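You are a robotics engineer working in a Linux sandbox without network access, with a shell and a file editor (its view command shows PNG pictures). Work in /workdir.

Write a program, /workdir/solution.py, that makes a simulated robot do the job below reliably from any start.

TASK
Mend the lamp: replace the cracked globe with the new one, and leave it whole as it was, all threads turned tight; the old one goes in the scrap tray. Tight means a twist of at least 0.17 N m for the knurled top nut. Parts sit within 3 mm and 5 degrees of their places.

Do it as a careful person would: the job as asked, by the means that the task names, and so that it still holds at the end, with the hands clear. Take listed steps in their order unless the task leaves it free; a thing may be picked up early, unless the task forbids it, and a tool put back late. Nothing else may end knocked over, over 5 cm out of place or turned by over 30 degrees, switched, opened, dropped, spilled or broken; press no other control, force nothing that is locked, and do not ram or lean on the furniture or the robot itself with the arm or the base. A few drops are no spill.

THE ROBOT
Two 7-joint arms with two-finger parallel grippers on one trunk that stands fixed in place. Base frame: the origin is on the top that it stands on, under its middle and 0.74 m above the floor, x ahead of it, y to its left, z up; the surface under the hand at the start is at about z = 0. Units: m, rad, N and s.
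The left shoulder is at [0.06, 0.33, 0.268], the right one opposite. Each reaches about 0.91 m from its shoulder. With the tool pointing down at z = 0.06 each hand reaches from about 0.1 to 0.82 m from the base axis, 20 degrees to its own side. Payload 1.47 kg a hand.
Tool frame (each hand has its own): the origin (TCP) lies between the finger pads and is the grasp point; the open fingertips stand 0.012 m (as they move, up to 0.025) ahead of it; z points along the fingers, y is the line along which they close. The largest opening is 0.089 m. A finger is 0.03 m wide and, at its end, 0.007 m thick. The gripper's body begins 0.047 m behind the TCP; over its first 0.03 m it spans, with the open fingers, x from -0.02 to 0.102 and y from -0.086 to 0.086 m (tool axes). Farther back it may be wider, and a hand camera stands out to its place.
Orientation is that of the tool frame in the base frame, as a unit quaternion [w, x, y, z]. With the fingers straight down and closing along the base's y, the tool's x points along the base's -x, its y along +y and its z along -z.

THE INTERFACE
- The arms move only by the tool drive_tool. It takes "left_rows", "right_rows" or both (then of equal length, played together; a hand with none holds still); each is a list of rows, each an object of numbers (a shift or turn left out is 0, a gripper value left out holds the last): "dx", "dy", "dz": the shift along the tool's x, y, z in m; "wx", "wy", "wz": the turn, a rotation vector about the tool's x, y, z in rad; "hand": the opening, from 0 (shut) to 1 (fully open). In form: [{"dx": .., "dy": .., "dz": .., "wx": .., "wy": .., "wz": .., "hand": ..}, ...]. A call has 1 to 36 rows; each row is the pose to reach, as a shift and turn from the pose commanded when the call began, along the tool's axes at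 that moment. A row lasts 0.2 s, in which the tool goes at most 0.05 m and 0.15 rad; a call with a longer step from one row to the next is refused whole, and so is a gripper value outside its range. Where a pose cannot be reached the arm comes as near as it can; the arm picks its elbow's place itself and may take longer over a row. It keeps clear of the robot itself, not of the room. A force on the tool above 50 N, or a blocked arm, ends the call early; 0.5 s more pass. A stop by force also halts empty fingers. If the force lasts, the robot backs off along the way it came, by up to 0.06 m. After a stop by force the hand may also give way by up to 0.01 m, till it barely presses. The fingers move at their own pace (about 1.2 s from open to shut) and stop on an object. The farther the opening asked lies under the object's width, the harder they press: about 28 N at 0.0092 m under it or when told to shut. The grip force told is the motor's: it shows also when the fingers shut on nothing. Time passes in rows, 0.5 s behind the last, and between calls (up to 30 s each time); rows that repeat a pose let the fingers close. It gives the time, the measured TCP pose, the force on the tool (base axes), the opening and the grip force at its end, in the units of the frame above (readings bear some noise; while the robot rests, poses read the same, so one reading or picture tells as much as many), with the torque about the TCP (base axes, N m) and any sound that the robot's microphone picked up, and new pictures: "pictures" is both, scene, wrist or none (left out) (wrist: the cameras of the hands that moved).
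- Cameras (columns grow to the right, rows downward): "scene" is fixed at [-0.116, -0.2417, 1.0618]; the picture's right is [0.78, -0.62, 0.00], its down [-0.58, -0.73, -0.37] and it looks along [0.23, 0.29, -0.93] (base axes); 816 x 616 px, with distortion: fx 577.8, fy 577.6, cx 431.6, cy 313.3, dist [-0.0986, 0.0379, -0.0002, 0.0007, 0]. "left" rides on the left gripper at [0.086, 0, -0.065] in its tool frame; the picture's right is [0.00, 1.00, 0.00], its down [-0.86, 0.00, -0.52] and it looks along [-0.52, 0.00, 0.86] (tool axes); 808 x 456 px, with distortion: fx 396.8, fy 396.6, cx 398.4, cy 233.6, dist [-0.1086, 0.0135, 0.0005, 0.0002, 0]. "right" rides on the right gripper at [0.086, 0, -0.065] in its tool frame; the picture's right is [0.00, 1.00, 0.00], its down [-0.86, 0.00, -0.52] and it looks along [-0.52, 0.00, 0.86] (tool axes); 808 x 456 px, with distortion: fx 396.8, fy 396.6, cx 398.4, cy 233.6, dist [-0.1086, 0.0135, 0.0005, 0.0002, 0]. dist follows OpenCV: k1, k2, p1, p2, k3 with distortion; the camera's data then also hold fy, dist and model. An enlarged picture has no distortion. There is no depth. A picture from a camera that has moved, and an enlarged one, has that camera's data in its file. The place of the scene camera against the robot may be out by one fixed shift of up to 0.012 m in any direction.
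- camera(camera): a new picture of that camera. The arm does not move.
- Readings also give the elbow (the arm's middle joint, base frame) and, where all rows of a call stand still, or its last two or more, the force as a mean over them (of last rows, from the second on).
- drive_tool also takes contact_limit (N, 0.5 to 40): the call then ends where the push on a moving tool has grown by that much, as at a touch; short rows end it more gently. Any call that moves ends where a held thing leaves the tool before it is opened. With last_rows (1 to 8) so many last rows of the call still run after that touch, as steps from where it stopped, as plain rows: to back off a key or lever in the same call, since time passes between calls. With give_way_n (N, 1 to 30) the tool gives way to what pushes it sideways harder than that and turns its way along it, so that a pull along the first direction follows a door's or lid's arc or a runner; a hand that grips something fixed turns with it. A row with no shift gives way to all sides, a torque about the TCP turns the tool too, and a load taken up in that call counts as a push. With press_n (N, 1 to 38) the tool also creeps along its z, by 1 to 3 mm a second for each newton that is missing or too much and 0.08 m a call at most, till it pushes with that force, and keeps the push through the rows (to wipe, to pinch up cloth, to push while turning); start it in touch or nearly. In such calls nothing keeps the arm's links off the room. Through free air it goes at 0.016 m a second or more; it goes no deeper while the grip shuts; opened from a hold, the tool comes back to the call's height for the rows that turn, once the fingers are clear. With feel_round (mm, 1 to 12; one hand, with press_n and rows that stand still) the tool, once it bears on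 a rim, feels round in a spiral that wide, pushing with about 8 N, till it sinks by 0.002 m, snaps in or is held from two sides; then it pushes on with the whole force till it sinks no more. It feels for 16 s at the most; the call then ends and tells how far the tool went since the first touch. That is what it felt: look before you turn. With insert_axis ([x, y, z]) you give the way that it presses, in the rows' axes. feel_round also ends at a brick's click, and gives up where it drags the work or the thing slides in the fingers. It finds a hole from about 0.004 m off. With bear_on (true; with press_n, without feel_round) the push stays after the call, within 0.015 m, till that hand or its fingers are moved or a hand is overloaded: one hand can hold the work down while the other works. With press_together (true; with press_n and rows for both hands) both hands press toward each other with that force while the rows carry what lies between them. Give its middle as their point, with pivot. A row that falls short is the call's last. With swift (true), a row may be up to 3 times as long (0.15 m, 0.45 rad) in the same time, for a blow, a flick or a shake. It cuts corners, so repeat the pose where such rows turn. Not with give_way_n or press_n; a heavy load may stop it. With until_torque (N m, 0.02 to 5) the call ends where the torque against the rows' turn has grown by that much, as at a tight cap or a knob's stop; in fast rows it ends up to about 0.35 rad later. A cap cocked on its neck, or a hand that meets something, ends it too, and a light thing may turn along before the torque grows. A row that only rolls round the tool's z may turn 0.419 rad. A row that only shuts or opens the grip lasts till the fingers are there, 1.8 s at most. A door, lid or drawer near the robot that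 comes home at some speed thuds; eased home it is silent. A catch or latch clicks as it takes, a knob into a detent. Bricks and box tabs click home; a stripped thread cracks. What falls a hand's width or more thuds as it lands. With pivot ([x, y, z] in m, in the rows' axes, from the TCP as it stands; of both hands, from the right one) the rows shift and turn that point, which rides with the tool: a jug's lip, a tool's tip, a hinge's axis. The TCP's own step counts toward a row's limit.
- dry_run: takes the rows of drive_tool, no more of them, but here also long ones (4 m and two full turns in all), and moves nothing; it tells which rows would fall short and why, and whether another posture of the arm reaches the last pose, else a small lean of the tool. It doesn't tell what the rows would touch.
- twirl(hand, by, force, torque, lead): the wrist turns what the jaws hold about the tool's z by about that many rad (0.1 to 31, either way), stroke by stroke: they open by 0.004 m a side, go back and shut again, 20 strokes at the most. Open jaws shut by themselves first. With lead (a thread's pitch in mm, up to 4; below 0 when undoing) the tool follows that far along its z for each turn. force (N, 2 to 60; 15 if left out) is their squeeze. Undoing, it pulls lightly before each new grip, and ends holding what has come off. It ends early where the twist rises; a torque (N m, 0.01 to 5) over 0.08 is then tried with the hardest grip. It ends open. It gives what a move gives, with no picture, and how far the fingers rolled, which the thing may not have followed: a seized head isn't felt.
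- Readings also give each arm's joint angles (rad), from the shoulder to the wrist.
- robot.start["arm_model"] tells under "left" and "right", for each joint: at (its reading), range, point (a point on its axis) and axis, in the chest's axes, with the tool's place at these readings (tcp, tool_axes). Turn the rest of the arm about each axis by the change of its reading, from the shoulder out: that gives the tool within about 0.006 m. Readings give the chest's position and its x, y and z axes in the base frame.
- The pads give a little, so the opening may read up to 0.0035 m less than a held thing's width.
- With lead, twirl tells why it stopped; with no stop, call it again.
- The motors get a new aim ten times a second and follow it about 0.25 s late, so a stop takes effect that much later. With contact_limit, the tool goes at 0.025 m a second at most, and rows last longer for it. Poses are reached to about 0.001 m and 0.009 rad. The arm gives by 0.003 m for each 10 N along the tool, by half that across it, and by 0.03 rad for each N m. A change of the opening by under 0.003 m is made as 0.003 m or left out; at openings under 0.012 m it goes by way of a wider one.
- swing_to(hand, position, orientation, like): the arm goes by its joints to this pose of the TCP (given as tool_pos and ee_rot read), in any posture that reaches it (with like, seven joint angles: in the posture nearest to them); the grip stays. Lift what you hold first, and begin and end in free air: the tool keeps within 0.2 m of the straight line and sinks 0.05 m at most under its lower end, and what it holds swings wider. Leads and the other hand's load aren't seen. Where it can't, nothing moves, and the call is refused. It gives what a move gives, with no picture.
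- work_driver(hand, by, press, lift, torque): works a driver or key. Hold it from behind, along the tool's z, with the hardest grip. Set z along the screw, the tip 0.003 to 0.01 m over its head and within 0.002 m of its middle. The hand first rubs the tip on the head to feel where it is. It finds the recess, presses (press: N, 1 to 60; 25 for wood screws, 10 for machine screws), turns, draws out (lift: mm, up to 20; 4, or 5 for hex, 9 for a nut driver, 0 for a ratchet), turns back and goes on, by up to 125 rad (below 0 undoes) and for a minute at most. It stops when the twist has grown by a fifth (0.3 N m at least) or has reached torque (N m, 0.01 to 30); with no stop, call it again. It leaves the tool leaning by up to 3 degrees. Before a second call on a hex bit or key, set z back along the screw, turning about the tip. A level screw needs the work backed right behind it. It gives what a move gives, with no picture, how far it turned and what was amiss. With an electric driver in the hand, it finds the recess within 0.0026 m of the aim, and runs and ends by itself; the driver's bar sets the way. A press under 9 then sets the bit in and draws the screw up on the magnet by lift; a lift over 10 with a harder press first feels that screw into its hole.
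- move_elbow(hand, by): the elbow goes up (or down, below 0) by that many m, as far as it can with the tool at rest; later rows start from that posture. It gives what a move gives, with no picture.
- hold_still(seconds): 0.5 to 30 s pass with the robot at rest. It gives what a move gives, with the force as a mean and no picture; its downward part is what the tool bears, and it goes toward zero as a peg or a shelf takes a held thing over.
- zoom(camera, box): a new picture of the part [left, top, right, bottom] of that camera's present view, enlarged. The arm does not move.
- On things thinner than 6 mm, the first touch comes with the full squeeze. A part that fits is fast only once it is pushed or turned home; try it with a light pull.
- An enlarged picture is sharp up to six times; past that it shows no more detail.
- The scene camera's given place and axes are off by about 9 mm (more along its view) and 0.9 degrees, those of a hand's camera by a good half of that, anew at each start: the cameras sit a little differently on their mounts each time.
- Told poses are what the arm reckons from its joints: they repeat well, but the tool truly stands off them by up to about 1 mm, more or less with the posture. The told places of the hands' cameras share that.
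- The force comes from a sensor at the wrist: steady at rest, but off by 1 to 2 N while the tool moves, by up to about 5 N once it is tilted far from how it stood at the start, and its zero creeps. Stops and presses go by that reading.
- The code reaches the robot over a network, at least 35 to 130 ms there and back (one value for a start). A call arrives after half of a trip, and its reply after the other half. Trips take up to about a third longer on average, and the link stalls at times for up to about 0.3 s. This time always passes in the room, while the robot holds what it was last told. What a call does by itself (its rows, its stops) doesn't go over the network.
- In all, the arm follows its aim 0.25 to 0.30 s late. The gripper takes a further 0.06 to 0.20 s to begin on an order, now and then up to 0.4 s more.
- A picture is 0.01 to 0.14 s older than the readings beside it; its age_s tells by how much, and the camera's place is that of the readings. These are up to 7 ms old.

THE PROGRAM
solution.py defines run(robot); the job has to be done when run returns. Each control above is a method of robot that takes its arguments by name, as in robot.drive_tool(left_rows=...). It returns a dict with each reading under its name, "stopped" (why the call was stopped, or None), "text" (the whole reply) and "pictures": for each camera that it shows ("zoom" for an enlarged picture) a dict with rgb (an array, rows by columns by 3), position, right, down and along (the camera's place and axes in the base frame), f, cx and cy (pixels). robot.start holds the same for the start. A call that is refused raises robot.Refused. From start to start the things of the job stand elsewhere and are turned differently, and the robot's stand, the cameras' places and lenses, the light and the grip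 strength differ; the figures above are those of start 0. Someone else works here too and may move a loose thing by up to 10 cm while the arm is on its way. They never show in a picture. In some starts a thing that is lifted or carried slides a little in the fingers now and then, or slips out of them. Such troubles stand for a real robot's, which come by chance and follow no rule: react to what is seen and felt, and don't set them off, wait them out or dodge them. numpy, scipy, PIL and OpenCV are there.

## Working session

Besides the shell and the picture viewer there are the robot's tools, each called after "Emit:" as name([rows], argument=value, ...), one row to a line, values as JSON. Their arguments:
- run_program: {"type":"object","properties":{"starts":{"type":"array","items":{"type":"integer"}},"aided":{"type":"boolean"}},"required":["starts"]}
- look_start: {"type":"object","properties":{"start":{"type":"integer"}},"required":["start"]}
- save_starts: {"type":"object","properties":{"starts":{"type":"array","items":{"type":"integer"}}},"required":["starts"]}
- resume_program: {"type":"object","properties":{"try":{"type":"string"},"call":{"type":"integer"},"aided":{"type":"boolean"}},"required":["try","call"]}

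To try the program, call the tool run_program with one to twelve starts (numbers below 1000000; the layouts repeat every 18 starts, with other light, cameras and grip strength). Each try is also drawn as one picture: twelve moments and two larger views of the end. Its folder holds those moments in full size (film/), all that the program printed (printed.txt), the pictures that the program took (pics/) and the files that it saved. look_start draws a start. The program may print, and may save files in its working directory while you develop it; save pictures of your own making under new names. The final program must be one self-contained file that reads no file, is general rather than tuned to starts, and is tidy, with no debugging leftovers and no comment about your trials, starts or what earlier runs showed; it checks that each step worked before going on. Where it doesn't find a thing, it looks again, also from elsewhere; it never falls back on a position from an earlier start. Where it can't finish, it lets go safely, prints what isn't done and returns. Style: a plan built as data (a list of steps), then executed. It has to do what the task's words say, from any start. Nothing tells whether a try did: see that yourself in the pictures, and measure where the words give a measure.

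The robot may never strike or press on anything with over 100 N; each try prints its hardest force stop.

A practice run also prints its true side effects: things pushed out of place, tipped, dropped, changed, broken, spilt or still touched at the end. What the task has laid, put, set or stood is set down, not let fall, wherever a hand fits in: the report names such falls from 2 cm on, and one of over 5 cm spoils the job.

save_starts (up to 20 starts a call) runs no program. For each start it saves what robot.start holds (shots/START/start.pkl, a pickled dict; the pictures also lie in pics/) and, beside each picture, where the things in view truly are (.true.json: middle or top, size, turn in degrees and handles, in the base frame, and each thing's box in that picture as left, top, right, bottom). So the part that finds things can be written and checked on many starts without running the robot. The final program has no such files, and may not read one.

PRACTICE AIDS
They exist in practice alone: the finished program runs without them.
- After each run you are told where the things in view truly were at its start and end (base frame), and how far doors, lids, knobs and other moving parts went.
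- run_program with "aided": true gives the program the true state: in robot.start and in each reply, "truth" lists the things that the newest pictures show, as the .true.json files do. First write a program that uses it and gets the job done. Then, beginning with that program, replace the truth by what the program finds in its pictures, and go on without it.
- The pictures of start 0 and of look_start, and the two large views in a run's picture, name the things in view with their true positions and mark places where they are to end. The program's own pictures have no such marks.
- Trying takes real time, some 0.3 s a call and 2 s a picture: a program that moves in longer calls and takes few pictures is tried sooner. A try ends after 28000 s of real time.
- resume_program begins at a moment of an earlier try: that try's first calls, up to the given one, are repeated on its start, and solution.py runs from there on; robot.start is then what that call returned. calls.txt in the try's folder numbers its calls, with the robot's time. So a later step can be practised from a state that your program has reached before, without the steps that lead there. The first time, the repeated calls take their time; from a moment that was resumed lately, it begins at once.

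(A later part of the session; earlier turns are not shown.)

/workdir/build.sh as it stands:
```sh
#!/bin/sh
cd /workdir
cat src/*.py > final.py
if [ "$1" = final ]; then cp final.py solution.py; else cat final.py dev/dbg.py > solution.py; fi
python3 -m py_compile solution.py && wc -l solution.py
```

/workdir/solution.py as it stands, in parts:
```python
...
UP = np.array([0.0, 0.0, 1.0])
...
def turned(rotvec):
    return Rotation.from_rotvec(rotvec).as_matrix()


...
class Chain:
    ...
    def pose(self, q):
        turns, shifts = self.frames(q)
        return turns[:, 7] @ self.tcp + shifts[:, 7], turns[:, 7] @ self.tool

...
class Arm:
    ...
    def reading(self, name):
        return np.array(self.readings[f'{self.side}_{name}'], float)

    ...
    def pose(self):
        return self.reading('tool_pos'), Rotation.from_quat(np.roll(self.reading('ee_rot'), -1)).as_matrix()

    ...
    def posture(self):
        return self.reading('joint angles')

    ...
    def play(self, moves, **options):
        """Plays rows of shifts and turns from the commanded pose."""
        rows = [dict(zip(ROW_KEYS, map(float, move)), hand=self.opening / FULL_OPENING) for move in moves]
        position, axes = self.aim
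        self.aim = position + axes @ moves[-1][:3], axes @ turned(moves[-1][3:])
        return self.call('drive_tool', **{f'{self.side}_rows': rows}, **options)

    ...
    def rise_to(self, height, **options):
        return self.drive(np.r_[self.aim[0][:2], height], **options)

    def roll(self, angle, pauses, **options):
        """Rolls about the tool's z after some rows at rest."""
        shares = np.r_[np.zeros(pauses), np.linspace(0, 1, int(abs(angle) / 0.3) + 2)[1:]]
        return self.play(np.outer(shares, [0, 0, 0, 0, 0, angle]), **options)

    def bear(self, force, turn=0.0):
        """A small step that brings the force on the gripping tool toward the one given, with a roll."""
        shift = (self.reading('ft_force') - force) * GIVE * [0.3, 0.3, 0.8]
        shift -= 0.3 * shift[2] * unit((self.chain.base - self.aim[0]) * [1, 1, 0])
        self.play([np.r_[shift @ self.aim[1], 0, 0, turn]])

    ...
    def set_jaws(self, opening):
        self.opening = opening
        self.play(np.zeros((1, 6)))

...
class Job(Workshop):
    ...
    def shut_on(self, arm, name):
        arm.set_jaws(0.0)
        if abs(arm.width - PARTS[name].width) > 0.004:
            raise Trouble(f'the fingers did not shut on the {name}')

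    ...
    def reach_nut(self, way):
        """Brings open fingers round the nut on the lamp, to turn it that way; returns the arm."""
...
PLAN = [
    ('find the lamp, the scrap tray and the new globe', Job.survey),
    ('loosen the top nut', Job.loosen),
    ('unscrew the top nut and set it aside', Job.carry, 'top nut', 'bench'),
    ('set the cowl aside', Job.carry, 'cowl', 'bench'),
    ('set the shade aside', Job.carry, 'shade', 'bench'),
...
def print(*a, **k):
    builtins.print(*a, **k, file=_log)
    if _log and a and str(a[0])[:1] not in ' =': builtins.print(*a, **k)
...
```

```bash
cd /workdir; ls runs/024_start45/*.pkl | grep state; cat > dev/exp4.py <<'E'
def _truth(job):
    T={t['name']:t for t in job.readings.get('truth') or []}
    return ' '.join(f"{k[-4:]} y{T[k]['yaw']} z{T[k]['centre'][2]}" for k in ('knurled top nut','vent cowl','lamp shade','lamp tank') if k in T)
def exp(job):
    arm = job.reach_nut(1)
    print('  ', [t for t in job.readings['truth'] if 'nut' in t['name']])
    force, torque = arm.reading('ft_force'), arm.reading('ft_torque')[2]
    push = 14
    def go(step, n, stop):
        for k in range(n):
            arm.bear(force + push * UP, step)
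            T = arm.reading('ft_torque')[2] - torque
            print(f' X {k} T{T:.3f} w{arm.width*1e3:.1f} z{arm.pose[0][2]*1e3:.1f} roll{np.degrees(np.arctan2(arm.pose[1][1,0],arm.pose[1][0,0])):.1f}', _truth(job))
            if stop(k, T): break
        print(' X --')
    job.shut_on(arm, 'top nut')
    for share in (0, 0.3, 0.6, 0.9, 1, 1): arm.bear(force + share * push * UP)
    go(-0.05, 26, lambda k, T: k > 14 and T > -0.04)
    go(0.05, 40, lambda k, T: T > 0.3)
    go(-0.05, 30, lambda k, T: k > 14 and T > -0.04)
    go(0.05, 40, lambda k, T: T > 0.2)
    go(-0.05, 20, lambda k, T: k > 14 and T > -0.04)
PLAN[1:] = [('exp', exp)]
E
./build.sh; cat dev/exp4.py >> solution.py; ls runs/024_start45/state_1_* | sed 's#^#/workdir/#' > dev/resume.txt; cat dev/resume.txt
```

```text
runs/024_start45/state_10_call161.pkl
runs/024_start45/state_11_call170.pkl
runs/024_start45/state_12_call209.pkl
runs/024_start45/state_1_call7.pkl
runs/024_start45/state_2_call32.pkl
runs/024_start45/state_3_call48.pkl
runs/024_start45/state_4_call64.pkl
runs/024_start45/state_5_call79.pkl
runs/024_start45/state_6_call97.pkl
runs/024_start45/state_7_call112.pkl
runs/024_start45/state_8_call127.pkl
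runs/024_start45/state_9_call143.pkl
1577 solution.py
/workdir/runs/024_start45/state_1_call7.pkl
```

Emit:
resume_program(try="024_start45", call=7, aided=true)

```text
start 45: the program ran to its end; ended at 125 s after 129 calls; force stops 0; side effects: lamp cowl is still touched; lamp nut is still touched; picture: runs/026_start45/film.png
truly, at the start (base frame, m): new globe middle [0.391, 0.502, 0.04], turned 16.0 degrees; lamp shade middle [0.42, 0.3, 0.179], turned 90.0 degrees; vent cowl middle [0.42, 0.3, 0.207], turned 90.0 degrees; knurled top nut middle [0.42, 0.3, 0.224], turned 90.0 degrees; cracked globe middle [0.42, 0.3, 0.134], turned 90.0 degrees; scrap tray top [0.47, 0.04, 0.004], turned 128.0 degrees; lamp leaflet middle [0.218, 0.022, 0.133], turned 96.0 degrees
truly, at the end (base frame, m): new globe middle [0.391, 0.502, 0.04], turned 16.0 degrees; lamp shade middle [0.421, 0.299, 0.179], turned 93.0 degrees; vent cowl middle [0.421, 0.3, 0.207], turned 88.0 degrees; knurled top nut middle [0.42, 0.3, 0.224], turned 163.0 degrees; cracked globe middle [0.42, 0.299, 0.134], turned 91.0 degrees; scrap tray top [0.47, 0.04, 0.004], turned 128.0 degrees; lamp tank middle [0.42, 0.3, 0.112], turned 90.0 degrees; scrap tray middle [0.47, 0.04, 0.02], turned 128.0 degrees; lamp leaflet middle [0.223, 0.024, 0.133], turned 95.0 degrees
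The lamp is mended.
real 333 cpu 2 sim 124.6 pics 9 MB 190
```

```bash
cd /workdir; grep " X " runs/026_start45/log.txt | cut -c1-140 | awk '{print $2,$3,$4,$5,$6,$8,$9,$11,$14,$17}' | sed 's/roll//' | paste - - | column -t | cut -c1-200; grep "knurled" runs/026_start45/log.txt | head -2
```

```text
   [{'name': 'knurled top nut', 'centre': [0.42, 0.3, 0.224], 'size': [0.025, 0.025, 0.019], 'yaw': 90.0, 'tilt': 0, 'foot_top_z': [0.214, 0.233]}]bash: column: command not found
```

```bash
cd /workdir; grep " X " runs/026_start45/log.txt | cut -c1-140 | awk '{print $2,$3,$4,$5,$6,$8,$9,$11,$14,$17}' | sed 's/roll//; s/\.0 / /g' | paste - - | cut -c1-200
```

```text
0 T-0.230 w24 z241.2 122.5 y93 z0.224 y90 y90 y90.0	1 T-0.180 w24 z241.1 125.2 y95 z0.224 y90 y90 y90.0
2 T-0.240 w24 z241 128.1 y98 z0.224 y90 y90 y90.0	3 T-0.200 w24 z240.9 130.7 y100 z0.224 y90 y90 y90.0
4 T-0.190 w24 z240.8 133.9 y104 z0.224 y90 y90 y90.0	5 T-0.150 w24 z240.7 136.7 y106 z0.224 y90 y90 y90.0
6 T-0.070 w24 z240.6 139.8 y110 z0.224 y90 y90 y90.0	7 T-0.080 w24 z240.5 142.5 y113 z0.224 y90 y90 y90.0
8 T-0.070 w24 z240.4 145.4 y116 z0.224 y90 y90 y90.0	9 T-0.040 w23.2 z239.2 148.2 y126 z0.224 y90 y90 y90.0
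10 T-0.020 w23.2 z239.2 151.1 y129 z0.224 y90 y90 y90.0	11 T-0.030 w23.2 z239.1 154 y132 z0.224 y90 y90 y90.0
12 T-0.040 w23.2 z239.1 156.9 y134 z0.224 y90 y90 y90.0	13 T-0.030 w23.2 z239.1 159.6 y137 z0.224 y91 y91 y90.0
14 T-0.050 w23.2 z239.1 162.9 y140 z0.224 y91 y91 y90.0	15 T-0.060 w23.2 z239.1 165.6 y143 z0.224 y91 y91 y90.0
16 T-0.050 w23.2 z239.1 168.4 y146 z0.224 y91 y91 y90.0	17 T-0.040 w23.2 z239.1 170.9 y148 z0.224 y91 y91 y90.0
18 T-0.040 w23.2 z239.1 174 y151 z0.224 y91 y91 y90.0	19 T-0.010 w23.2 z239.1 177.1 y154 z0.224 y91 y91 y90.0
--         	0 T0.030 w23.2 z239 174.3 y152 z0.224 y91 y91 y90.0
1 T0.010 w23.2 z239 171.5 y149 z0.224 y90 y90 y90.0	2 T0.020 w23.2 z239 168.9 y146 z0.224 y89 y90 y90.0
3 T0.030 w23.2 z239 166 y143 z0.224 y87 y90 y90.0	4 T0.040 w23.2 z239 163.1 y141 z0.224 y85 y90 y90.0
5 T0.050 w23.2 z239 160.3 y138 z0.224 y83 y90 y90.0	6 T0.050 w23.2 z239 157.2 y135 z0.224 y81 y90 y90.0
7 T0.040 w23.2 z239 154.7 y132 z0.224 y79 y89 y90.0	8 T0.060 w23.2 z238.9 151.5 y129 z0.224 y76 y89 y90.0
9 T0.060 w23.2 z238.9 148.9 y126 z0.224 y74 y89 y90.0	10 T0.070 w23.2 z238.9 145.9 y123 z0.224 y72 y89 y90.0
11 T0.090 w23.2 z238.9 143.1 y121 z0.224 y69 y89 y90.0	12 T0.080 w23.2 z238.9 140.3 y118 z0.224 y67 y89 y90.0
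13 T0.120 w23.2 z238.9 137.2 y115 z0.224 y64 y89 y90.0	14 T0.150 w23.2 z238.9 134.8 y112 z0.224 y62 y89 y90.0
15 T0.170 w23.2 z238.9 131.9 y110 z0.224 y59 y89 y90.0	16 T0.200 w23.2 z238.9 129.1 y107 z0.224 y56 y89 y90.0
17 T0.240 w23.2 z238.9 126.1 y104 z0.224 y54 y89 y90.0	18 T0.260 w23.2 z238.9 123.3 y101 z0.224 y52 y88 y90.0
19 T0.280 w23.2 z238.9 120.6 y98 z0.224 y49 y88 y90.0	20 T0.300 w23.2 z238.9 117.9 y96 z0.224 y47 y88 y90.0
21 T0.310 w23.2 z238.8 115 y93 z0.224 y44 y88 y90.0	--         
0 T-0.330 w23.2 z238.9 116.4 y94 z0.224 y45 y88 y90.0	1 T-0.310 w23.2 z238.9 119.1 y97 z0.224 y48 y88 y90.0
2 T-0.280 w23.2 z238.9 122.1 y100 z0.224 y50 y88 y90.0	3 T-0.270 w23.2 z238.9 125 y103 z0.224 y52 y89 y90.0
4 T-0.240 w23.2 z238.9 128 y106 z0.224 y55 y89 y90.0	5 T-0.210 w23.2 z238.9 130.9 y108 z0.224 y57 y89 y90.0
6 T-0.170 w23.2 z238.9 133.9 y111 z0.224 y60 y89 y90.0	7 T-0.150 w23.2 z238.9 136.7 y114 z0.224 y63 y89 y90.0
8 T-0.100 w23.2 z238.9 139.8 y117 z0.224 y66 y89 y90.0	9 T-0.090 w23.2 z238.9 142.5 y120 z0.224 y68 y89 y90.0
10 T-0.080 w23.2 z238.9 145.3 y123 z0.224 y70 y89 y90.0	11 T-0.090 w23.2 z238.9 148.2 y126 z0.224 y73 y89 y90.0
12 T-0.070 w23.2 z238.9 151 y129 z0.224 y74 y90 y90.0	13 T-0.080 w23.2 z239 153.8 y131 z0.224 y76 y90 y90.0
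14 T-0.080 w23.2 z239 156.9 y135 z0.224 y78 y90 y90.0	15 T-0.070 w23.2 z239 159.7 y137 z0.224 y80 y91 y90.0
16 T-0.060 w23.2 z239 162.6 y140 z0.224 y82 y91 y90.0	17 T-0.060 w23.2 z239 165.3 y143 z0.224 y84 y91 y90.0
18 T-0.070 w23.2 z239 167.9 y146 z0.224 y86 y91 y90.0	19 T-0.060 w23.2 z239 170.9 y149 z0.224 y87 y91 y90.0
20 T-0.050 w23.2 z239 174 y152 z0.224 y88 y92 y90.0	21 T-0.050 w23.2 z239 177 y155 z0.224 y90 y92 y90.0
22 T-0.060 w23.2 z239 179.8 y157 z0.224 y92 y92 y90.0	23 T-0.060 w23.2 z239 -177.4 y160 z0.224 y93 y92 y90.0
24 T-0.050 w23.2 z239 -174.4 y163 z0.224 y95 y92 y90.0	25 T-0.060 w23.2 z238.9 -171.6 y166 z0.224 y96 y92 y90.0
26 T-0.050 w23.2 z238.9 -168.6 y169 z0.224 y98 y92 y90.0	27 T-0.060 w23.2 z238.9 -165.7 y172 z0.224 y99 y92 y90.0
28 T-0.050 w23.2 z238.9 -162.9 y175 z0.224 y101 y92 y90.0	29 T-0.040 w23.2 z238.9 -160.1 y177 z0.224 y102 y92 y90.0
--         	0 T0.030 w23.2 z238.9 -162.8 y175 z0.224 y100 y92 y90.0
1 T0.020 w23.2 z238.9 -165.5 y172 z0.224 y98 y92 y90.0	2 T0.040 w23.2 z238.9 -168.4 y169 z0.224 y96 y92 y90.0
3 T0.040 w23.2 z238.9 -171.1 y166 z0.224 y94 y92 y90.0	4 T0.050 w23.2 z238.9 -174.2 y163 z0.224 y92 y92 y90.0
5 T0.040 w23.2 z238.9 -176.7 y161 z0.224 y90 y92 y90.0	6 T0.050 w23.2 z238.9 -179.7 y158 z0.224 y88 y92 y90.0
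7 T0.050 w23.2 z238.9 177.3 y155 z0.224 y85 y92 y90.0	8 T0.050 w23.2 z238.8 174.6 y152 z0.224 y83 y92 y90.0
9 T0.050 w23.2 z238.8 171.4 y149 z0.224 y81 y92 y90.0	10 T0.050 w23.2 z238.8 168.6 y146 z0.224 y78 y92 y90.0
11 T0.090 w23.2 z238.9 166 y144 z0.224 y76 y91 y90.0	12 T0.110 w23.2 z238.8 162.9 y141 z0.224 y73 y91 y90.0
13 T0.030 w23.2 z238.8 160.2 y138 z0.224 y72 y91 y90.0	14 T0.020 w23.2 z238.9 157.3 y135 z0.224 y70 y91 y90.0
15 T0.090 w23.2 z238.9 154.6 y132 z0.224 y69 y91 y90.0	16 T0.040 w23.2 z238.8 151.6 y129 z0.224 y68 y90 y90.0
17 T0.070 w23.2 z238.8 148.8 y126 z0.224 y67 y90 y90.0	18 T0.020 w23.2 z238.8 145.8 y123 z0.224 y65 y90 y90.0
19 T0.120 w23.2 z238.8 143.2 y121 z0.224 y64 y90 y90.0	20 T0.110 w23.2 z238.8 140.1 y118 z0.224 y62 y90 y90.0
21 T0.170 w23.2 z238.8 137.4 y115 z0.224 y60 y90 y90.0	22 T0.190 w23.2 z238.8 134.7 y112 z0.224 y59 y89 y90.0
23 T0.200 w23.2 z238.8 131.7 y109 z0.224 y56 y89 y90.0	24 T0.210 w23.2 z238.8 129.1 y107 z0.224 y53 y89 y90.0
--         	0 T-0.240 w23.2 z238.8 131.1 y109 z0.224 y55 y89 y90.0
1 T-0.100 w23.2 z238.8 133.9 y111 z0.224 y56 y90 y90.0	2 T-0.100 w23.2 z238.8 136.7 y114 z0.224 y57 y90 y90.0
3 T-0.030 w23.2 z238.8 139.7 y117 z0.224 y58 y91 y90.0	4 T-0.110 w23.2 z238.8 142.7 y120 z0.224 y60 y91 y90.0
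5 T-0.100 w23.2 z238.8 145.4 y123 z0.224 y61 y91 y90.0	6 T-0.070 w23.2 z238.8 148.3 y126 z0.224 y62 y91 y90.0
7 T-0.160 w23.2 z238.8 150.9 y128 z0.224 y64 y92 y90.0	8 T-0.090 w23.2 z238.9 154 y132 z0.224 y65 y92 y90.0
9 T-0.040 w23.2 z238.9 156.6 y134 z0.224 y66 y92 y90.0	10 T-0.080 w23.2 z238.9 159.7 y137 z0.224 y68 y92 y90.0
11 T-0.080 w23.2 z238.9 162.6 y140 z0.224 y69 y93 y90.0	12 T-0.130 w23.2 z238.9 165.5 y143 z0.224 y71 y93 y90.0
13 T-0.130 w23.2 z238.9 168.2 y146 z0.224 y73 y93 y90.0	14 T-0.110 w23.2 z238.9 170.9 y148 z0.224 y75 y93 y90.0
15 T-0.100 w23.2 z238.9 174 y152 z0.224 y78 y93 y90.0	16 T-0.090 w23.2 z238.9 176.9 y154 z0.224 y80 y93 y90.0
17 T-0.090 w23.2 z239 179.7 y157 z0.224 y83 y93 y90.0	18 T-0.080 w23.2 z239 -177.4 y160 z0.224 y86 y93 y90.0
19 T-0.090 w23.2 z239 -174.5 y163 z0.224 y88 y93 y90.0	--         
```

```bash
cd /workdir; for s in 37 41 45 48; do echo == $s; awk '/step 9 /,0' runs/024_start$s/log.txt | grep -E "twirl|press_n|<nut|<tank" | sed 's/ q\[[^]]*\]//; s/ e\[[^]]*\]//; s/ r\[[^]]*\]//; s/<\(new\|shade\|cowl\)[^>]*>//g; s/STOP[^<]*/STOP /' | cut -c1-190 | tail -16; done; grep -l "knurled" runs/*/*.txt | head -3; ls runs/024_start37/ runs/024_start37/pics | tail -20
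```

```text
== 37
  #148 t494 r rows8 wz-0.00  p[546.8 -120.0 339.9] w24.8/28 F[-0.2 0.5 -0.4] T0.02 <nut [547 -120 323] y33 t0>
  #149 t500 r swing  p[438.0 -195.6 339.4] w24.8/28 F[-0.5 0.4 -0.4] T0.00 <nut [437 -196 322] y180 t0>
  #150 t501 r rows2 wz0.00  p[429.7 -204.9 271.3] w24.8/28 F[-0.3 0.3 -0.3] T0.00 <nut [429 -206 254] y180 t0>
  #152 t502 r rows1 wz0.00  p[438.3 -195.3 270.4] w24.8/28 F[-0.4 0.4 -0.5] T0.01 <nut [437 -196 253] y180 t0>
  #153 t504 r rows3 wz0.00 {'contact': 5} p[438.3 -195.4 255.4] w24.8/28 F[-0.6 0.6 -0.4] T0.00 <nut [437 -196 238] y180 t0>
  #154 t506 r rows10 wz0.00 {'contact': 3.5} p[438.2 -196.1 246.7] w24.8/28 F[-0.4 0.0 0.4] T0.01 STOP <nut [438 -197 230] y180 t0>
  #155 t509 r rows13 wz3.20 {'press_n': 4, 'until_t': 0.08} p[437.7 -195.9 246.4] w24.8/28 F[-2.6 -2.5 4.4] T0.04
  #156 t511 r rows13 wz-0.00 {'contact': np.float64(9.2)} p[438.3 -195.1 246.1] w24.8/28 F[0.7 0.7 -4.0] T0.00 STOP <nut [439 -195 229] y-4 t0> <tank [439 -195 112] y-175 t0>
  #165 t593 r twirl 31.0 rolled 19.722  p[438.7 -195.4 243.3] w38.0/0 F[-0.4 0.6 0.3] T0.01   <nut [439 -196 226] y-55 t0> <tank [439 -196 112] y-180 t0>
  #166 t665 r twirl 31.0 rolled 14.818  p[437.3 -194.1 241.1] w37.6/0 F[-0.5 0.1 0.2] T0.01 STOP <nut [437 -195 223] y142 t0> <tank [437 -195 112] y168 t0>
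== 41
  #153 t448 l rows8 wz-0.00  p[290.9 -225.3 339.3] w24.0/28 F[0.4 -0.1 0.1] T0.00 <nut [289 -226 323] y-32 t0>
  #154 t452 l swing  p[129.9 -148.7 340.1] w23.2/28 F[-0.2 -0.2 -0.5] T0.01 like[1.01 0.02 0.42 1.70 -0.01 1.42 1.59] <nut [128 -149 323] y-14 t0>
  #155 t453 l rows2 wz0.00  p[118.4 -151.1 271.2] w23.2/28 F[0.1 0.0 0.3] T-0.03 <nut [117 -152 254] y-14 t0>
  #157 t454 l rows1 wz0.00  p[133.1 -148.6 272.6] w23.2/28 F[-0.2 0.3 -0.4] T-0.02 <nut [132 -149 256] y-14 t0>
  #158 t456 l rows4 wz-0.00 {'contact': 5} p[133.3 -149.0 257.6] w23.2/28 F[0.2 -0.2 -0.4] T0.00 <nut [132 -149 241] y-14 t0>
  #159 t458 l rows10 wz-0.00 {'contact': 3.5} p[132.3 -148.8 248.9] w23.2/28 F[-1.8 0.0 0.3] T-0.01 STOP <nut [131 -149 232] y-14 t0>
  #160 t461 l rows13 wz3.20 {'press_n': 4, 'until_t': 0.08} p[134.7 -148.1 246.0] w23.2/28 F[2.0 2.0 4.1] T0.01    <nut [135 -149 229] y163 t0> <tank [135 -149 112] y-97 t0>
  #161 t463 l rows13 wz-0.00 {'contact': np.float64(9.05)} p[132.7 -148.6 245.8] w23.2/28 F[-1.4 0.9 -2.3] T-0.01 STOP <nut [133 -149 229] y163 t0> <tank [133 -149 112] y-97 t0>
  #171 t541 l twirl 31.0 rolled 19.024  p[133.6 -148.0 243.8] w37.1/0 F[0.0 0.2 0.5] T0.00 <nut [133 -149 226] y152 t0>
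  #172 t603 l twirl 31.0 rolled 15.708  p[132.8 -148.0 240.6] w36.5/0 F[-0.4 0.6 0.5] T-0.01 <nut [132 -149 224] y-37 t0>
  #173 t625 l twirl 31.0 rolled 0.716  p[133.1 -148.1 240.9] w36.0/0 F[0.0 -0.2 0.5] T-0.01 STOP 
== 45
  #150 t438 l rows8 wz0.00  p[349.2 419.7 339.7] w23.2/28 F[-0.5 -0.1 -1.2] T-0.02 <nut [350 420 322] y85 t0>
  #151 t439 l swing  p[419.7 297.3 340.3] w23.2/28 F[-0.1 -0.2 -0.9] T-0.02 <nut [420 297 323] y71 t0>
  #152 t440 l rows2 wz0.00  p[428.0 290.3 271.0] w23.2/28 F[-0.7 0.0 -1.0] T-0.01 <nut [429 290 254] y71 t0>
  #154 t442 l rows1 wz0.00  p[417.3 300.9 273.8] w23.2/28 F[-0.3 -0.2 -1.3] T-0.01 <nut [418 300 256] y71 t0>
  #155 t443 l rows3 wz0.00 {'contact': 5} p[417.9 300.6 259.0] w23.2/28 F[-0.5 -0.5 -0.9] T-0.02 <nut [419 300 242] y71 t0>
  #156 t445 l rows10 wz0.00 {'contact': 3.5} p[418.3 300.5 248.2] w23.2/28 F[1.4 -0.5 -1.3] T0.00 STOP <nut [419 300 231] y71 t1>
  #157 t448 l rows13 wz3.20 {'press_n': 4, 'until_t': 0.08} p[418.9 300.2 246.8] w23.2/28 F[1.9 -1.8 3.6] T0.00 <nut [419 301 229] y-112 t0>
  #158 t450 l rows12 wz0.00 {'contact': np.float64(8.8)} p[417.8 301.2 246.7] w23.2/28 F[1.3 -0.7 -2.7] T-0.02 STOP <nut [417 301 229] y-112 t0> <tank [418 301 113] y91 t0>
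  #160 t452 l rows1 wz0.00  p[418.2 301.2 246.6] w44.4/0 F[-0.1 -0.2 -0.3] T-0.02 <nut [419 301 229] y-112 t0>
  #167 t529 l twirl 31.0 rolled 19.722  p[416.1 300.0 245.5] w37.6/0 F[-0.3 0.0 -0.6] T-0.02    <nut [414 300 226] y-150 t0> <tank [414 300 112] y82 t0>
  #168 t591 l twirl 31.0 rolled 15.708  p[412.3 301.3 243.1] w35.6/0 F[-0.7 0.3 -0.3] T-0.02    <nut [411 302 224] y30 t0> <tank [411 302 112] y71 t0>
  #169 t611 l twirl 31.0 rolled 0.192  p[411.8 300.9 242.9] w35.6/0 F[-0.2 -0.1 -0.3] T-0.02 STOP 
== 48
  #165 t486 r rows8 wz0.00  p[262.0 29.8 340.0] w24.5/28 F[0.2 0.4 -0.6] T-0.03 <nut [262 30 322] y-46 t0>
  #166 t491 r swing  p[69.1 149.2 340.2] w24.5/28 F[0.1 0.1 -0.4] T0.00 like[0.81 0.00 0.74 1.72 -0.00 1.42 -2.12] <nut [69 149 323] y-49 t0>
  #167 t492 r rows2 wz0.00  p[79.2 155.5 272.2] w24.5/28 F[0.1 0.0 -0.1] T-0.01 <nut [80 155 255] y-49 t0>
  #169 t493 r rows1 wz-0.00  p[68.9 150.1 272.0] w24.5/28 F[-0.1 0.1 -0.6] T-0.01 <nut [69 150 254] y-50 t0>
  #170 t494 r rows4 wz-0.00 {'contact': 5} p[68.5 150.5 256.7] w24.5/27 F[-0.1 0.2 -0.4] T-0.01 <nut [69 151 239] y-50 t0>
  #171 t496 r rows10 wz-0.00 {'contact': 3.5} p[69.6 150.1 246.9] w24.5/28 F[1.5 -2.3 1.5] T-0.02 STOP <nut [70 150 230] y-49 t0>
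  #172 t500 r rows13 wz3.20 {'press_n': 4, 'until_t': 0.08} p[68.0 150.2 246.4] w24.5/28 F[0.8 -2.1 4.7] T0.00   <nut [68 150 229] y128 t0> <tank [68 150 112] y89 t0>
  #174 t503 r rows1 wz-0.00  p[69.2 150.3 246.8] w24.5/28 F[1.0 1.3 -4.1] T-0.01  <tank [70 151 112] y89 t0>
  #175 t504 r rows1 wz0.00  p[68.5 150.1 247.4] w44.3/0 F[0.0 0.1 0.0] T0.00 <nut [70 151 229] y129 t0>
  #183 t583 r twirl 31.0 rolled 19.199  p[69.9 150.8 245.8] w38.2/0 F[-0.2 0.1 -0.1] T-0.01  <nut [70 151 226] y108 t0>
  #184 t646 r twirl 31.0 rolled 15.533  p[69.4 149.8 243.4] w38.2/0 F[-0.2 0.4 0.1] T-0.02 <nut [70 150 224] y-63 t0>
  #185 t667 r twirl 31.0 rolled 0.017  p[69.6 149.6 242.9] w38.2/0 F[-0.2 0.1 -0.1] T-0.02 STOP 
runs/025_start45/log.txt
runs/026_start45/log.txt
149_right.json
149_right.png
156_right.json
156_right.png
163_right.json
163_right.png
165_right.json
165_right.png
172_right.json
172_right.png
183_right.json
183_right.png
185_right.json
185_right.png
193_right.json
193_right.png
195_right.json
195_right.png
228_right.json
228_right.png
```

```bash
cd /workdir; cat > dev/expc.py <<'E'
class _X:
    def __init__(s, job, arm):
        s.job, s.arm = job, arm; s.force, s.torque = arm.reading('ft_force'), arm.reading('ft_torque')[2]; s.rel = None; s.cum = 0; s.T = {}; s.mid = arm.posture[6]
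        s.note('begin')
    def note(s, tag=''):
        s.T.update({t['name']: t for t in s.job.readings.get('truth') or []}); T = s.T; n = T['knurled top nut']
        rel = n['yaw'] - T['lamp tank']['yaw'] if 'lamp tank' in T else n['yaw'] - 90
        if s.rel is not None: s.cum += (rel - s.rel + 180) % 360 - 180
        s.rel = rel; a = s.arm
        print(f" X {tag} cum{s.cum:.0f} nz{n['centre'][2]*1e3:.0f} {n['foot_top_z'][0]*1e3:.0f} t{n['tilt']} T{a.reading('ft_torque')[2]-s.torque:.2f} Fz{a.reading('ft_force')[2]-s.force[2]:.1f} w{a.width*1e3:.1f} z{a.pose[0][2]*1e3:.1f} cowl{T['vent cowl']['yaw']:.0f}")
    def steps(s, step, n, push, stop=lambda T: False):
        for k in range(n):
            s.arm.bear(s.force + push * UP, step); s.note()
            if stop(s.arm.reading('ft_torque')[2] - s.torque): return True
    def shut(s, push=0):
        s.arm.set_jaws(0.0)
        if push:
            for share in (0.3, 0.6, 0.9, 1): s.arm.bear(s.force + share * push * UP)
    def regrip(s, back, dz=0):
        s.arm.set_jaws(0.036); s.arm.aim = s.arm.pose
        R = s.arm.aim[1]; s.arm.aim = (s.arm.aim[0] + dz * UP, turned(np.cross(R[:, 2], -UP)) @ R)
        s.arm.roll(back, 0); s.shut()
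    def fast(s, by):
        n = int(abs(by) / 0.4) + 1
        s.arm.play(np.outer(np.arange(1, n + 1) / n, [0, 0, by / 2 / np.pi * 0.001, 0, 0, by])); s.cum += -np.degrees(by); s.rel += -np.degrees(by); s.note('fast')
E
cat > dev/exp5.py <<'E'
def exp(job):
    arm = job.reach_nut(-1); x = _X(job, arm)
    x.shut(11); x.steps(-0.1, 8, 11); x.steps(0, 2, 0); x.steps(-0.24, 10, 0)
    x.regrip(3.2); x.steps(-0.32, 10, 0)
    for k in range(8): x.regrip(3.2); x.fast(-3.2)
    for k in range(3):
        x.regrip(3.2); x.steps(0, 1, -1.5)
        z = arm.pose[0][2]
        if x.steps(-0.2, 16, -1.5, lambda T: arm.pose[0][2] > z + 0.003): break
    x.steps(0, 3, -1.5)
PLAN[1:] = [('exp', exp)]
E
./build.sh; cat dev/expc.py dev/exp5.py >> solution.py
```

```text
1577 solution.py
```

Emit:
resume_program(try="024_start45", call=7, aided=true)

```text
start 45: the program ran to its end; ended at 185 s after 133 calls; force stops 0; side effects: lamp nut is still touched; picture: runs/027_start45/film.png
truly, at the start (base frame, m): new globe middle [0.391, 0.502, 0.04], turned 16.0 degrees; lamp shade middle [0.42, 0.3, 0.179], turned 90.0 degrees; vent cowl middle [0.42, 0.3, 0.207], turned 90.0 degrees; knurled top nut middle [0.42, 0.3, 0.224], turned 90.0 degrees; cracked globe middle [0.42, 0.3, 0.134], turned 90.0 degrees; scrap tray top [0.47, 0.04, 0.004], turned 128.0 degrees; lamp leaflet middle [0.218, 0.022, 0.133], turned 96.0 degrees
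truly, at the end (base frame, m): new globe middle [0.391, 0.502, 0.04], turned 16.0 degrees; lamp shade middle [0.42, 0.302, 0.179], turned 119.0 degrees; vent cowl middle [0.42, 0.302, 0.207], turned 120.0 degrees; knurled top nut middle [0.419, 0.302, 0.234], turned -161.0 degrees; cracked globe middle [0.42, 0.302, 0.134], turned 119.0 degrees; scrap tray top [0.47, 0.04, 0.004], turned 128.0 degrees; lamp tank middle [0.419, 0.302, 0.112], turned 116.0 degrees; scrap tray middle [0.47, 0.04, 0.02], turned 128.0 degrees; lamp leaflet middle [0.218, 0.022, 0.133], turned 96.0 degrees
The lamp is mended.
real 415 cpu 2 sim 184.9 pics 9 MB 191
```

```bash
cd /workdir; grep " X " runs/027_start45/log.txt | cut -c4-100 | paste - - | cut -c1-200; tail -5 runs/027_start45/log.txt | cut -c1-200
```

```text
begin cum0 nz224 214 t0 T0.00 Fz0.0 w44.8 z241.4 cowl90	 cum0 nz224 214 t0 T-0.07 Fz9.7 w24.4 z241.0 cowl90
 cum0 nz224 214 t0 T0.00 Fz9.7 w24.0 z240.5 cowl90	 cum0 nz224 214 t0 T-0.07 Fz9.1 w23.2 z239.7 cowl90
 cum4 nz224 214 t0 T-0.25 Fz10.2 w23.2 z239.6 cowl90	 cum10 nz224 214 t0 T-0.21 Fz12.4 w23.2 z239.6 cowl90
 cum16 nz224 214 t0 T-0.16 Fz10.2 w23.2 z239.6 cowl90	 cum22 nz224 214 t0 T-0.10 Fz11.3 w23.2 z239.6 cowl90
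 cum27 nz224 214 t0 T-0.04 Fz10.3 w23.2 z239.6 cowl90	 cum27 nz224 214 t0 T-0.04 Fz3.7 w23.2 z239.6 cowl90
 cum28 nz224 214 t0 T-0.01 Fz0.2 w23.2 z239.7 cowl90	 cum41 nz224 214 t0 T0.00 Fz1.0 w23.2 z239.7 cowl90
 cum55 nz224 214 t0 T-0.01 Fz0.0 w23.2 z239.8 cowl90	 cum69 nz224 214 t0 T0.00 Fz-0.3 w23.2 z239.8 cowl90
 cum83 nz224 214 t0 T-0.01 Fz0.1 w23.2 z239.8 cowl90	 cum95 nz224 214 t0 T-0.02 Fz0.2 w23.2 z239.9 cowl91
 cum104 nz224 214 t0 T0.00 Fz-1.9 w23.2 z239.9 cowl96	 cum116 nz224 215 t0 T-0.02 Fz0.0 w23.2 z240.1 cowl98
 cum127 nz224 215 t0 T-0.03 Fz-1.3 w23.2 z240.1 cowl101	 cum140 nz224 215 t0 T-0.03 Fz0.0 w23.2 z240.1 cowl101
 cum153 nz224 214 t0 T0.02 Fz-0.3 w23.2 z240.2 cowl102	 cum170 nz224 215 t0 T-0.03 Fz0.5 w23.2 z239.0 cowl102
 cum188 nz224 215 t0 T-0.01 Fz0.8 w23.2 z239.0 cowl102	 cum207 nz224 215 t0 T0.03 Fz-0.6 w23.2 z239.1 cowl102
 cum225 nz224 215 t0 T-0.01 Fz-0.5 w23.2 z239.2 cowl102	 cum244 nz224 215 t0 T0.00 Fz-0.1 w23.2 z239.2 cowl102
 cum262 nz224 215 t0 T-0.04 Fz-0.7 w23.2 z239.3 cowl102	 cum280 nz224 215 t0 T-0.04 Fz0.3 w23.2 z239.3 cowl102
 cum298 nz224 215 t0 T-0.02 Fz-0.2 w23.2 z239.4 cowl102	 cum317 nz224 215 t0 T0.01 Fz-0.2 w23.2 z239.4 cowl102
 cum335 nz224 215 t0 T-0.03 Fz2.4 w23.2 z239.5 cowl102	fast cum514 nz225 216 t0 T-0.02 Fz0.4 w23.2 z239.6 cowl107
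fast cum693 nz226 216 t0 T-0.02 Fz-0.2 w23.2 z240.1 cowl107	fast cum873 nz226 216 t0 T-0.01 Fz0.2 w23.2 z240.7 cowl107
fast cum1054 nz226 217 t0 T-0.01 Fz-0.1 w23.2 z240.5 cowl107	fast cum1235 nz227 218 t0 T-0.04 Fz0.4 w23.2 z241.5 cowl107
fast cum1414 nz228 218 t0 T-0.02 Fz0.4 w23.2 z241.9 cowl107	fast cum1593 nz228 218 t0 T-0.04 Fz-0.1 w23.2 z241.9 cowl107
fast cum1773 nz228 219 t0 T0.01 Fz0.2 w23.2 z242.7 cowl107	 cum1770 nz228 219 t0 T-0.01 Fz-2.7 w23.2 z242.4 cowl107
 cum1780 nz229 219 t0 T-0.02 Fz-1.2 w23.2 z242.4 cowl108	 cum1792 nz229 219 t0 T-0.04 Fz-3.1 w23.2 z242.4 cowl108
 cum1803 nz229 219 t0 T-0.02 Fz-0.1 w23.2 z242.5 cowl108	 cum1814 nz229 219 t0 T-0.03 Fz-0.3 w23.2 z242.5 cowl108
 cum1826 nz229 219 t0 T-0.03 Fz-1.6 w23.2 z242.5 cowl108	 cum1837 nz229 219 t0 T-0.01 Fz-1.7 w23.2 z242.7 cowl108
 cum1847 nz229 219 t0 T-0.03 Fz-2.5 w23.2 z242.6 cowl110	 cum1858 nz229 219 t0 T-0.02 Fz0.0 w23.2 z242.6 cowl110
 cum1870 nz229 219 t0 T-0.02 Fz-2.3 w23.2 z242.7 cowl110	 cum1881 nz229 219 t0 T0.00 Fz-0.4 w23.2 z242.7 cowl110
 cum1892 nz229 219 t0 T-0.01 Fz-2.0 w23.2 z243.0 cowl110	 cum1903 nz229 219 t0 T-0.03 Fz-2.2 w23.2 z243.0 cowl111
 cum1913 nz229 219 t0 T-0.01 Fz-0.3 w23.2 z243.0 cowl112	 cum1923 nz229 220 t0 T0.01 Fz-1.8 w23.2 z243.2 cowl114
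 cum1932 nz229 220 t0 T-0.02 Fz-2.5 w23.2 z243.2 cowl116	 cum1942 nz229 219 t0 T-0.02 Fz-0.3 w23.2 z243.1 cowl118
 cum1938 nz229 219 t0 T-0.01 Fz0.2 w23.2 z243.6 cowl118	 cum1950 nz229 219 t0 T-0.03 Fz-2.1 w23.2 z243.6 cowl118
 cum1962 nz229 220 t0 T-0.03 Fz-2.5 w23.2 z243.7 cowl118	 cum1973 nz229 220 t0 T-0.03 Fz-0.2 w23.2 z243.7 cowl118
 cum1984 nz229 220 t0 T-0.03 Fz-2.1 w23.2 z243.7 cowl118	 cum1996 nz229 220 t0 T-0.03 Fz-2.7 w23.2 z243.8 cowl118
 cum2007 nz229 220 t0 T-0.02 Fz0.0 w23.2 z243.8 cowl118	 cum2019 nz229 220 t0 T-0.04 Fz-2.2 w23.2 z243.8 cowl118
 cum2030 nz229 220 t0 T-0.01 Fz0.0 w23.2 z243.8 cowl118	 cum2041 nz229 220 t0 T-0.02 Fz-2.3 w23.2 z243.9 cowl118
 cum2053 nz229 220 t0 T-0.03 Fz-2.4 w23.2 z243.9 cowl118	 cum2065 nz229 220 t0 T-0.03 Fz-0.1 w23.2 z244.0 cowl118
 cum2076 nz229 220 t0 T-0.03 Fz-1.6 w23.2 z244.0 cowl118	 cum2087 nz229 220 t0 T-0.03 Fz-1.9 w23.2 z244.0 cowl118
 cum2099 nz229 220 t0 T-0.02 Fz-2.0 w23.2 z244.0 cowl118	 cum2110 nz229 220 t0 T-0.02 Fz-0.5 w23.2 z244.1 cowl118
 cum2122 nz229 220 t0 T-0.01 Fz-1.6 w23.2 z244.1 cowl118	 cum2119 nz229 220 t0 T-0.01 Fz-2.6 w23.2 z245.1 cowl118
 cum2130 nz229 220 t0 T-0.02 Fz-1.0 w23.2 z245.1 cowl118	 cum2142 nz230 220 t0 T-0.02 Fz-0.9 w23.2 z245.2 cowl118
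 cum2153 nz230 220 t0 T-0.01 Fz-2.9 w23.2 z245.2 cowl118	 cum2162 nz230 220 t0 T-0.02 Fz0.6 w23.2 z245.2 cowl120
 cum2174 nz230 221 t0 T-0.02 Fz0.0 w23.2 z245.8 cowl120	 cum2186 nz231 221 t0 T-0.03 Fz-0.2 w23.2 z246.4 cowl120
 cum2197 nz232 222 t0 T-0.04 Fz-0.9 w23.2 z247.2 cowl120	 cum2208 nz232 222 t0 T-0.03 Fz-0.4 w23.2 z247.4 cowl120
 cum2220 nz232 223 t0 T-0.03 Fz-0.9 w23.2 z248.1 cowl120	 cum2231 nz232 223 t0 T-0.03 Fz-0.6 w23.2 z247.9 cowl120
 cum2243 nz233 223 t0 T-0.01 Fz-0.7 w23.2 z248.5 cowl120	 cum2243 nz233 224 t0 T-0.03 Fz-0.7 w23.2 z248.7 cowl120
 cum2243 nz233 224 t0 T-0.03 Fz-0.8 w23.2 z248.8 cowl120	 cum2243 nz234 224 t0 T-0.03 Fz-0.6 w23.2 z249.6 cowl120
 X  cum2243 nz233 224 t0 T-0.03 Fz-0.8 w23.2 z248.8 cowl120
  #140 t185 l rows1 wz0.00  p[419.0 302.0 249.6] e[-0.8 -0.3 -0.8] r[4 1 4] w23.2/27 F[-0.3 0.2 -0.7] T-0.02 q[0.02 -0.38 0.05 2.36 0.02 1.17 1.56] <nut [419 302 234] y-161 t0>
 X  cum2243 nz234 224 t0 T-0.03 Fz-0.6 w23.2 z249.6 cowl120
The lamp is mended.
real 415 cpu 2 sim 184.9 pics 9 MB 191
```

```bash
cd /workdir; cat > dev/exp6.py <<'E'
def exp(job):
    job.readings.update(job.robot.start); arm = job.arms[0]; arm.aim = arm.pose; arm.opening = 0.0
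    x = _X(job, arm); x.force = np.array([0, 0, 0.0]); x.cum = 2243
    arm.rise_to(0.243, step=0.001, contact_limit=1.5); x.note('touch')
    x.steps(0, 4, 1.5)
    x.steps(0.2, 16, 1.5)
    x.regrip(-3.2); x.steps(0.32, 10, 0)
    for k in range(8): x.regrip(-3.2, -0.0002); x.fast(3.2)
    for k in range(3):
        x.regrip(-3.2)
        if x.steps(0.2, 16, 0, lambda T: T > 0.06): break
    x.steps(0, 3, 11)
    x.steps(0.08, 30, 11, lambda T: T > 0.3)
    x.steps(-0.08, 14, 11)
PLAN[1:] = [('exp', exp)]
E
./build.sh; cat dev/expc.py dev/exp6.py >> solution.py
```

```text
1577 solution.py
```

Emit:
resume_program(try="027_start45", call=140, aided=true)

```text
start 45: the program ran to its end; ended at 329 s after 121 calls; force stops 0; side effects: lamp cowl is still touched; lamp nut is still touched; picture: runs/028_start45/film.png
truly, at the start (base frame, m): new globe middle [0.391, 0.502, 0.04], turned 16.0 degrees; lamp shade middle [0.42, 0.3, 0.179], turned 90.0 degrees; vent cowl middle [0.42, 0.3, 0.207], turned 90.0 degrees; knurled top nut middle [0.42, 0.3, 0.224], turned 90.0 degrees; cracked globe middle [0.42, 0.3, 0.134], turned 90.0 degrees; scrap tray top [0.47, 0.04, 0.004], turned 128.0 degrees; lamp leaflet middle [0.218, 0.022, 0.133], turned 96.0 degrees
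truly, at the end (base frame, m): new globe middle [0.391, 0.502, 0.04], turned 16.0 degrees; lamp shade middle [0.422, 0.296, 0.179], turned -114.0 degrees; vent cowl middle [0.422, 0.296, 0.207], turned -114.0 degrees; knurled top nut middle [0.422, 0.297, 0.225], turned -159.0 degrees; cracked globe middle [0.421, 0.296, 0.134], turned -74.0 degrees; scrap tray top [0.47, 0.04, 0.004], turned 128.0 degrees; lamp tank middle [0.422, 0.297, 0.112], turned -5.0 degrees; scrap tray middle [0.47, 0.04, 0.02], turned 128.0 degrees; lamp leaflet middle [0.218, 0.022, 0.133], turned 96.0 degrees
The lamp is mended.
real 328 cpu 1 sim 329.4 pics 7 MB 110
```

```bash
cd /workdir; tail -3 runs/027_start45/calls.txt | cut -c1-100; grep " X " runs/028_start45/log.txt | cut -c4-100 | paste - - | cut -c1-200; tail -5 runs/028_start45/log.txt | cut -c1-200
```

```text
138 183.3 s drive_tool
139 184.1 s drive_tool
140 184.9 s drive_tool
begin cum0 nz234 224 t0 T0.00 Fz0.0 w23.2 z249.5 cowl120	touch cum2243 nz230 220 t0 T0.01 Fz0.6 w23.2 z245.0 cowl120
 cum2243 nz230 220 t0 T0.01 Fz0.3 w23.2 z245.0 cowl120	 cum2243 nz230 220 t0 T0.01 Fz2.1 w23.2 z245.2 cowl120
 cum2243 nz230 220 t0 T0.01 Fz2.7 w23.2 z245.2 cowl120	 cum2243 nz230 220 t0 T0.01 Fz0.7 w23.2 z245.2 cowl120
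 cum2231 nz230 220 t0 T0.01 Fz0.2 w23.2 z245.2 cowl120	 cum2220 nz230 220 t0 T0.03 Fz2.2 w23.2 z245.2 cowl120
 cum2208 nz229 220 t0 T0.04 Fz2.6 w23.2 z245.2 cowl120	 cum2197 nz229 220 t0 T0.03 Fz0.3 w23.2 z245.1 cowl120
 cum2186 nz229 220 t0 T0.03 Fz2.3 w23.2 z245.1 cowl120	 cum2174 nz229 220 t0 T0.02 Fz0.0 w23.2 z245.1 cowl120
 cum2162 nz229 220 t0 T0.01 Fz1.6 w23.2 z245.1 cowl120	 cum2151 nz229 220 t0 T0.02 Fz2.5 w23.2 z245.0 cowl120
 cum2139 nz229 220 t0 T0.02 Fz0.4 w23.2 z245.0 cowl120	 cum2128 nz229 220 t0 T0.03 Fz2.1 w23.2 z244.9 cowl120
 cum2117 nz229 220 t0 T0.02 Fz2.4 w23.2 z244.9 cowl120	 cum2105 nz229 220 t0 T0.01 Fz0.1 w23.2 z244.9 cowl120
 cum2094 nz229 220 t0 T0.02 Fz2.3 w23.2 z244.8 cowl120	 cum2082 nz229 220 t0 T0.02 Fz-0.2 w23.2 z244.8 cowl120
 cum2071 nz229 220 t0 T0.04 Fz2.0 w23.2 z244.8 cowl120	 cum2059 nz229 220 t0 T0.03 Fz2.7 w23.2 z244.7 cowl120
 cum2043 nz229 220 t0 T0.04 Fz0.3 w23.2 z244.5 cowl120	 cum2025 nz229 219 t0 T0.01 Fz0.1 w23.2 z244.4 cowl120
 cum2006 nz229 219 t0 T0.02 Fz-0.2 w23.2 z244.3 cowl120	 cum1988 nz229 219 t0 T0.02 Fz-0.3 w23.2 z244.3 cowl120
 cum1970 nz229 219 t0 T0.05 Fz-0.5 w23.2 z244.2 cowl120	 cum1952 nz229 219 t0 T0.03 Fz2.2 w23.2 z244.2 cowl120
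 cum1933 nz229 219 t0 T0.01 Fz-2.3 w23.2 z244.1 cowl120	 cum1916 nz229 219 t0 T0.02 Fz-1.6 w23.2 z244.1 cowl119
 cum1898 nz229 219 t0 T0.04 Fz-0.2 w23.2 z244.0 cowl118	 cum1880 nz229 219 t0 T-0.01 Fz1.7 w23.2 z243.8 cowl118
fast cum1700 nz228 219 t0 T0.02 Fz2.2 w23.2 z242.8 cowl118	fast cum1519 nz228 218 t0 T-0.01 Fz-0.3 w23.2 z241.7 cowl118
fast cum1340 nz227 218 t0 T0.04 Fz0.4 w23.2 z242.0 cowl118	fast cum1165 nz227 217 t0 T-0.02 Fz-0.2 w23.2 z240.7 cowl113
fast cum999 nz227 217 t0 T0.04 Fz-0.6 w23.2 z240.9 cowl98	fast cum837 nz226 217 t1 T0.06 Fz2.7 w23.2 z240.6 cowl80
fast cum728 nz225 216 t0 T0.06 Fz-0.3 w23.2 z239.3 cowl57	fast cum624 nz225 216 t0 T0.10 Fz0.4 w23.2 z239.0 cowl-36
 cum655 nz225 216 t0 T0.05 Fz0.9 w24.0 z239.2 cowl-36	 cum648 nz225 216 t0 T0.04 Fz0.0 w24.0 z239.1 cowl-40
 cum640 nz225 216 t0 T0.06 Fz-0.5 w24.0 z239.1 cowl-44	 cum632 nz225 216 t0 T0.02 Fz-0.3 w24.0 z239.1 cowl-46
 cum626 nz225 216 t0 T0.07 Fz0.3 w23.6 z239.1 cowl-50	 cum626 nz225 216 t0 T0.01 Fz7.2 w23.6 z239.0 cowl-50
 cum626 nz225 216 t0 T-0.02 Fz10.5 w23.6 z238.9 cowl-50	 cum626 nz225 216 t0 T-0.02 Fz10.3 w23.6 z238.9 cowl-50
 cum624 nz225 216 t0 T0.10 Fz10.2 w23.2 z238.9 cowl-50	 cum619 nz225 216 t0 T0.13 Fz12.6 w23.2 z238.9 cowl-53
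 cum615 nz225 216 t0 T0.12 Fz10.5 w23.2 z238.7 cowl-56	 cum610 nz225 216 t0 T0.12 Fz9.8 w23.2 z238.7 cowl-59
 cum606 nz225 216 t0 T0.15 Fz11.4 w23.2 z238.6 cowl-63	 cum601 nz225 216 t0 T0.08 Fz9.1 w23.2 z238.6 cowl-67
 cum597 nz225 215 t0 T0.09 Fz10.8 w23.2 z238.7 cowl-71	 cum593 nz225 215 t0 T0.08 Fz8.6 w23.2 z238.7 cowl-73
 cum589 nz225 215 t0 T0.15 Fz13.1 w23.2 z238.7 cowl-77	 cum584 nz225 215 t0 T0.18 Fz12.8 w23.2 z238.7 cowl-80
 cum580 nz225 215 t0 T0.18 Fz10.5 w23.2 z238.7 cowl-84	 cum576 nz225 215 t0 T0.17 Fz11.2 w23.2 z238.7 cowl-88
 cum571 nz225 215 t0 T0.19 Fz10.6 w23.2 z238.7 cowl-92	 cum567 nz225 215 t0 T0.16 Fz11.7 w23.2 z238.7 cowl-96
 cum564 nz225 215 t0 T0.16 Fz10.8 w23.2 z238.7 cowl-100	 cum560 nz225 215 t0 T0.21 Fz10.8 w23.2 z238.6 cowl-104
 cum555 nz225 215 t0 T0.21 Fz11.7 w23.2 z238.6 cowl-108	 cum551 nz225 215 t0 T0.18 Fz9.7 w23.2 z238.6 cowl-112
 cum546 nz225 215 t0 T0.20 Fz12.4 w23.2 z238.7 cowl-116	 cum544 nz225 215 t0 T0.13 Fz10.2 w23.2 z238.6 cowl-120
 cum539 nz225 215 t0 T0.21 Fz12.3 w23.2 z238.6 cowl-125	 cum537 nz225 215 t0 T0.19 Fz10.8 w23.2 z238.8 cowl-129
 cum532 nz225 215 t0 T0.22 Fz10.7 w23.2 z238.6 cowl-133	 cum528 nz225 215 t0 T0.21 Fz9.8 w23.2 z238.6 cowl-138
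 cum524 nz225 215 t0 T0.21 Fz11.9 w23.2 z238.6 cowl-142	 cum520 nz225 215 t0 T0.21 Fz12.2 w23.2 z238.6 cowl-146
 cum516 nz225 215 t0 T0.15 Fz10.2 w23.2 z238.6 cowl-150	 cum511 nz225 215 t0 T0.16 Fz10.9 w23.2 z238.6 cowl-154
 cum508 nz225 215 t0 T0.15 Fz9.6 w23.2 z238.7 cowl-158	 cum504 nz225 215 t0 T0.21 Fz12.0 w23.2 z238.7 cowl-162
 cum508 nz225 215 t0 T-0.15 Fz13.1 w23.2 z238.7 cowl-159	 cum512 nz225 215 t0 T-0.13 Fz11.9 w23.2 z238.7 cowl-156
 cum517 nz225 215 t0 T-0.10 Fz9.5 w23.2 z238.8 cowl-152	 cum521 nz225 215 t0 T-0.15 Fz13.2 w23.2 z238.8 cowl-149
 cum525 nz225 215 t0 T-0.09 Fz9.3 w23.2 z238.9 cowl-146	 cum530 nz225 215 t0 T-0.09 Fz11.4 w23.2 z238.9 cowl-143
 cum534 nz225 215 t0 T-0.11 Fz10.3 w23.2 z238.8 cowl-139	 cum539 nz225 215 t0 T-0.12 Fz11.6 w23.2 z238.8 cowl-135
 cum544 nz225 215 t0 T-0.10 Fz11.1 w23.2 z238.8 cowl-132	 cum548 nz225 215 t0 T-0.11 Fz11.6 w23.2 z238.8 cowl-128
 cum553 nz225 215 t0 T-0.09 Fz9.1 w23.2 z238.7 cowl-124	 cum557 nz225 215 t0 T-0.10 Fz11.4 w23.2 z238.7 cowl-121
 cum562 nz225 215 t0 T-0.11 Fz11.6 w23.2 z238.8 cowl-117	 cum566 nz225 215 t0 T-0.10 Fz11.6 w23.2 z238.8 cowl-114
 X  cum562 nz225 215 t0 T-0.11 Fz11.6 w23.2 z238.8 cowl-117
  #128 t329 l rows1 wz-0.08  p[417.0 301.4 238.8] e[1.9 -1.7 6.9] r[-0 -6 -8] w23.2/28 F[-2.7 -1.1 11.6] T-0.12 q[0.32 -0.40 -0.21 2.40 -0.09 1.13 -0.63]
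 X  cum566 nz225 215 t0 T-0.10 Fz11.6 w23.2 z238.8 cowl-114
The lamp is mended.
real 328 cpu 1 sim 329.4 pics 7 MB 110
```

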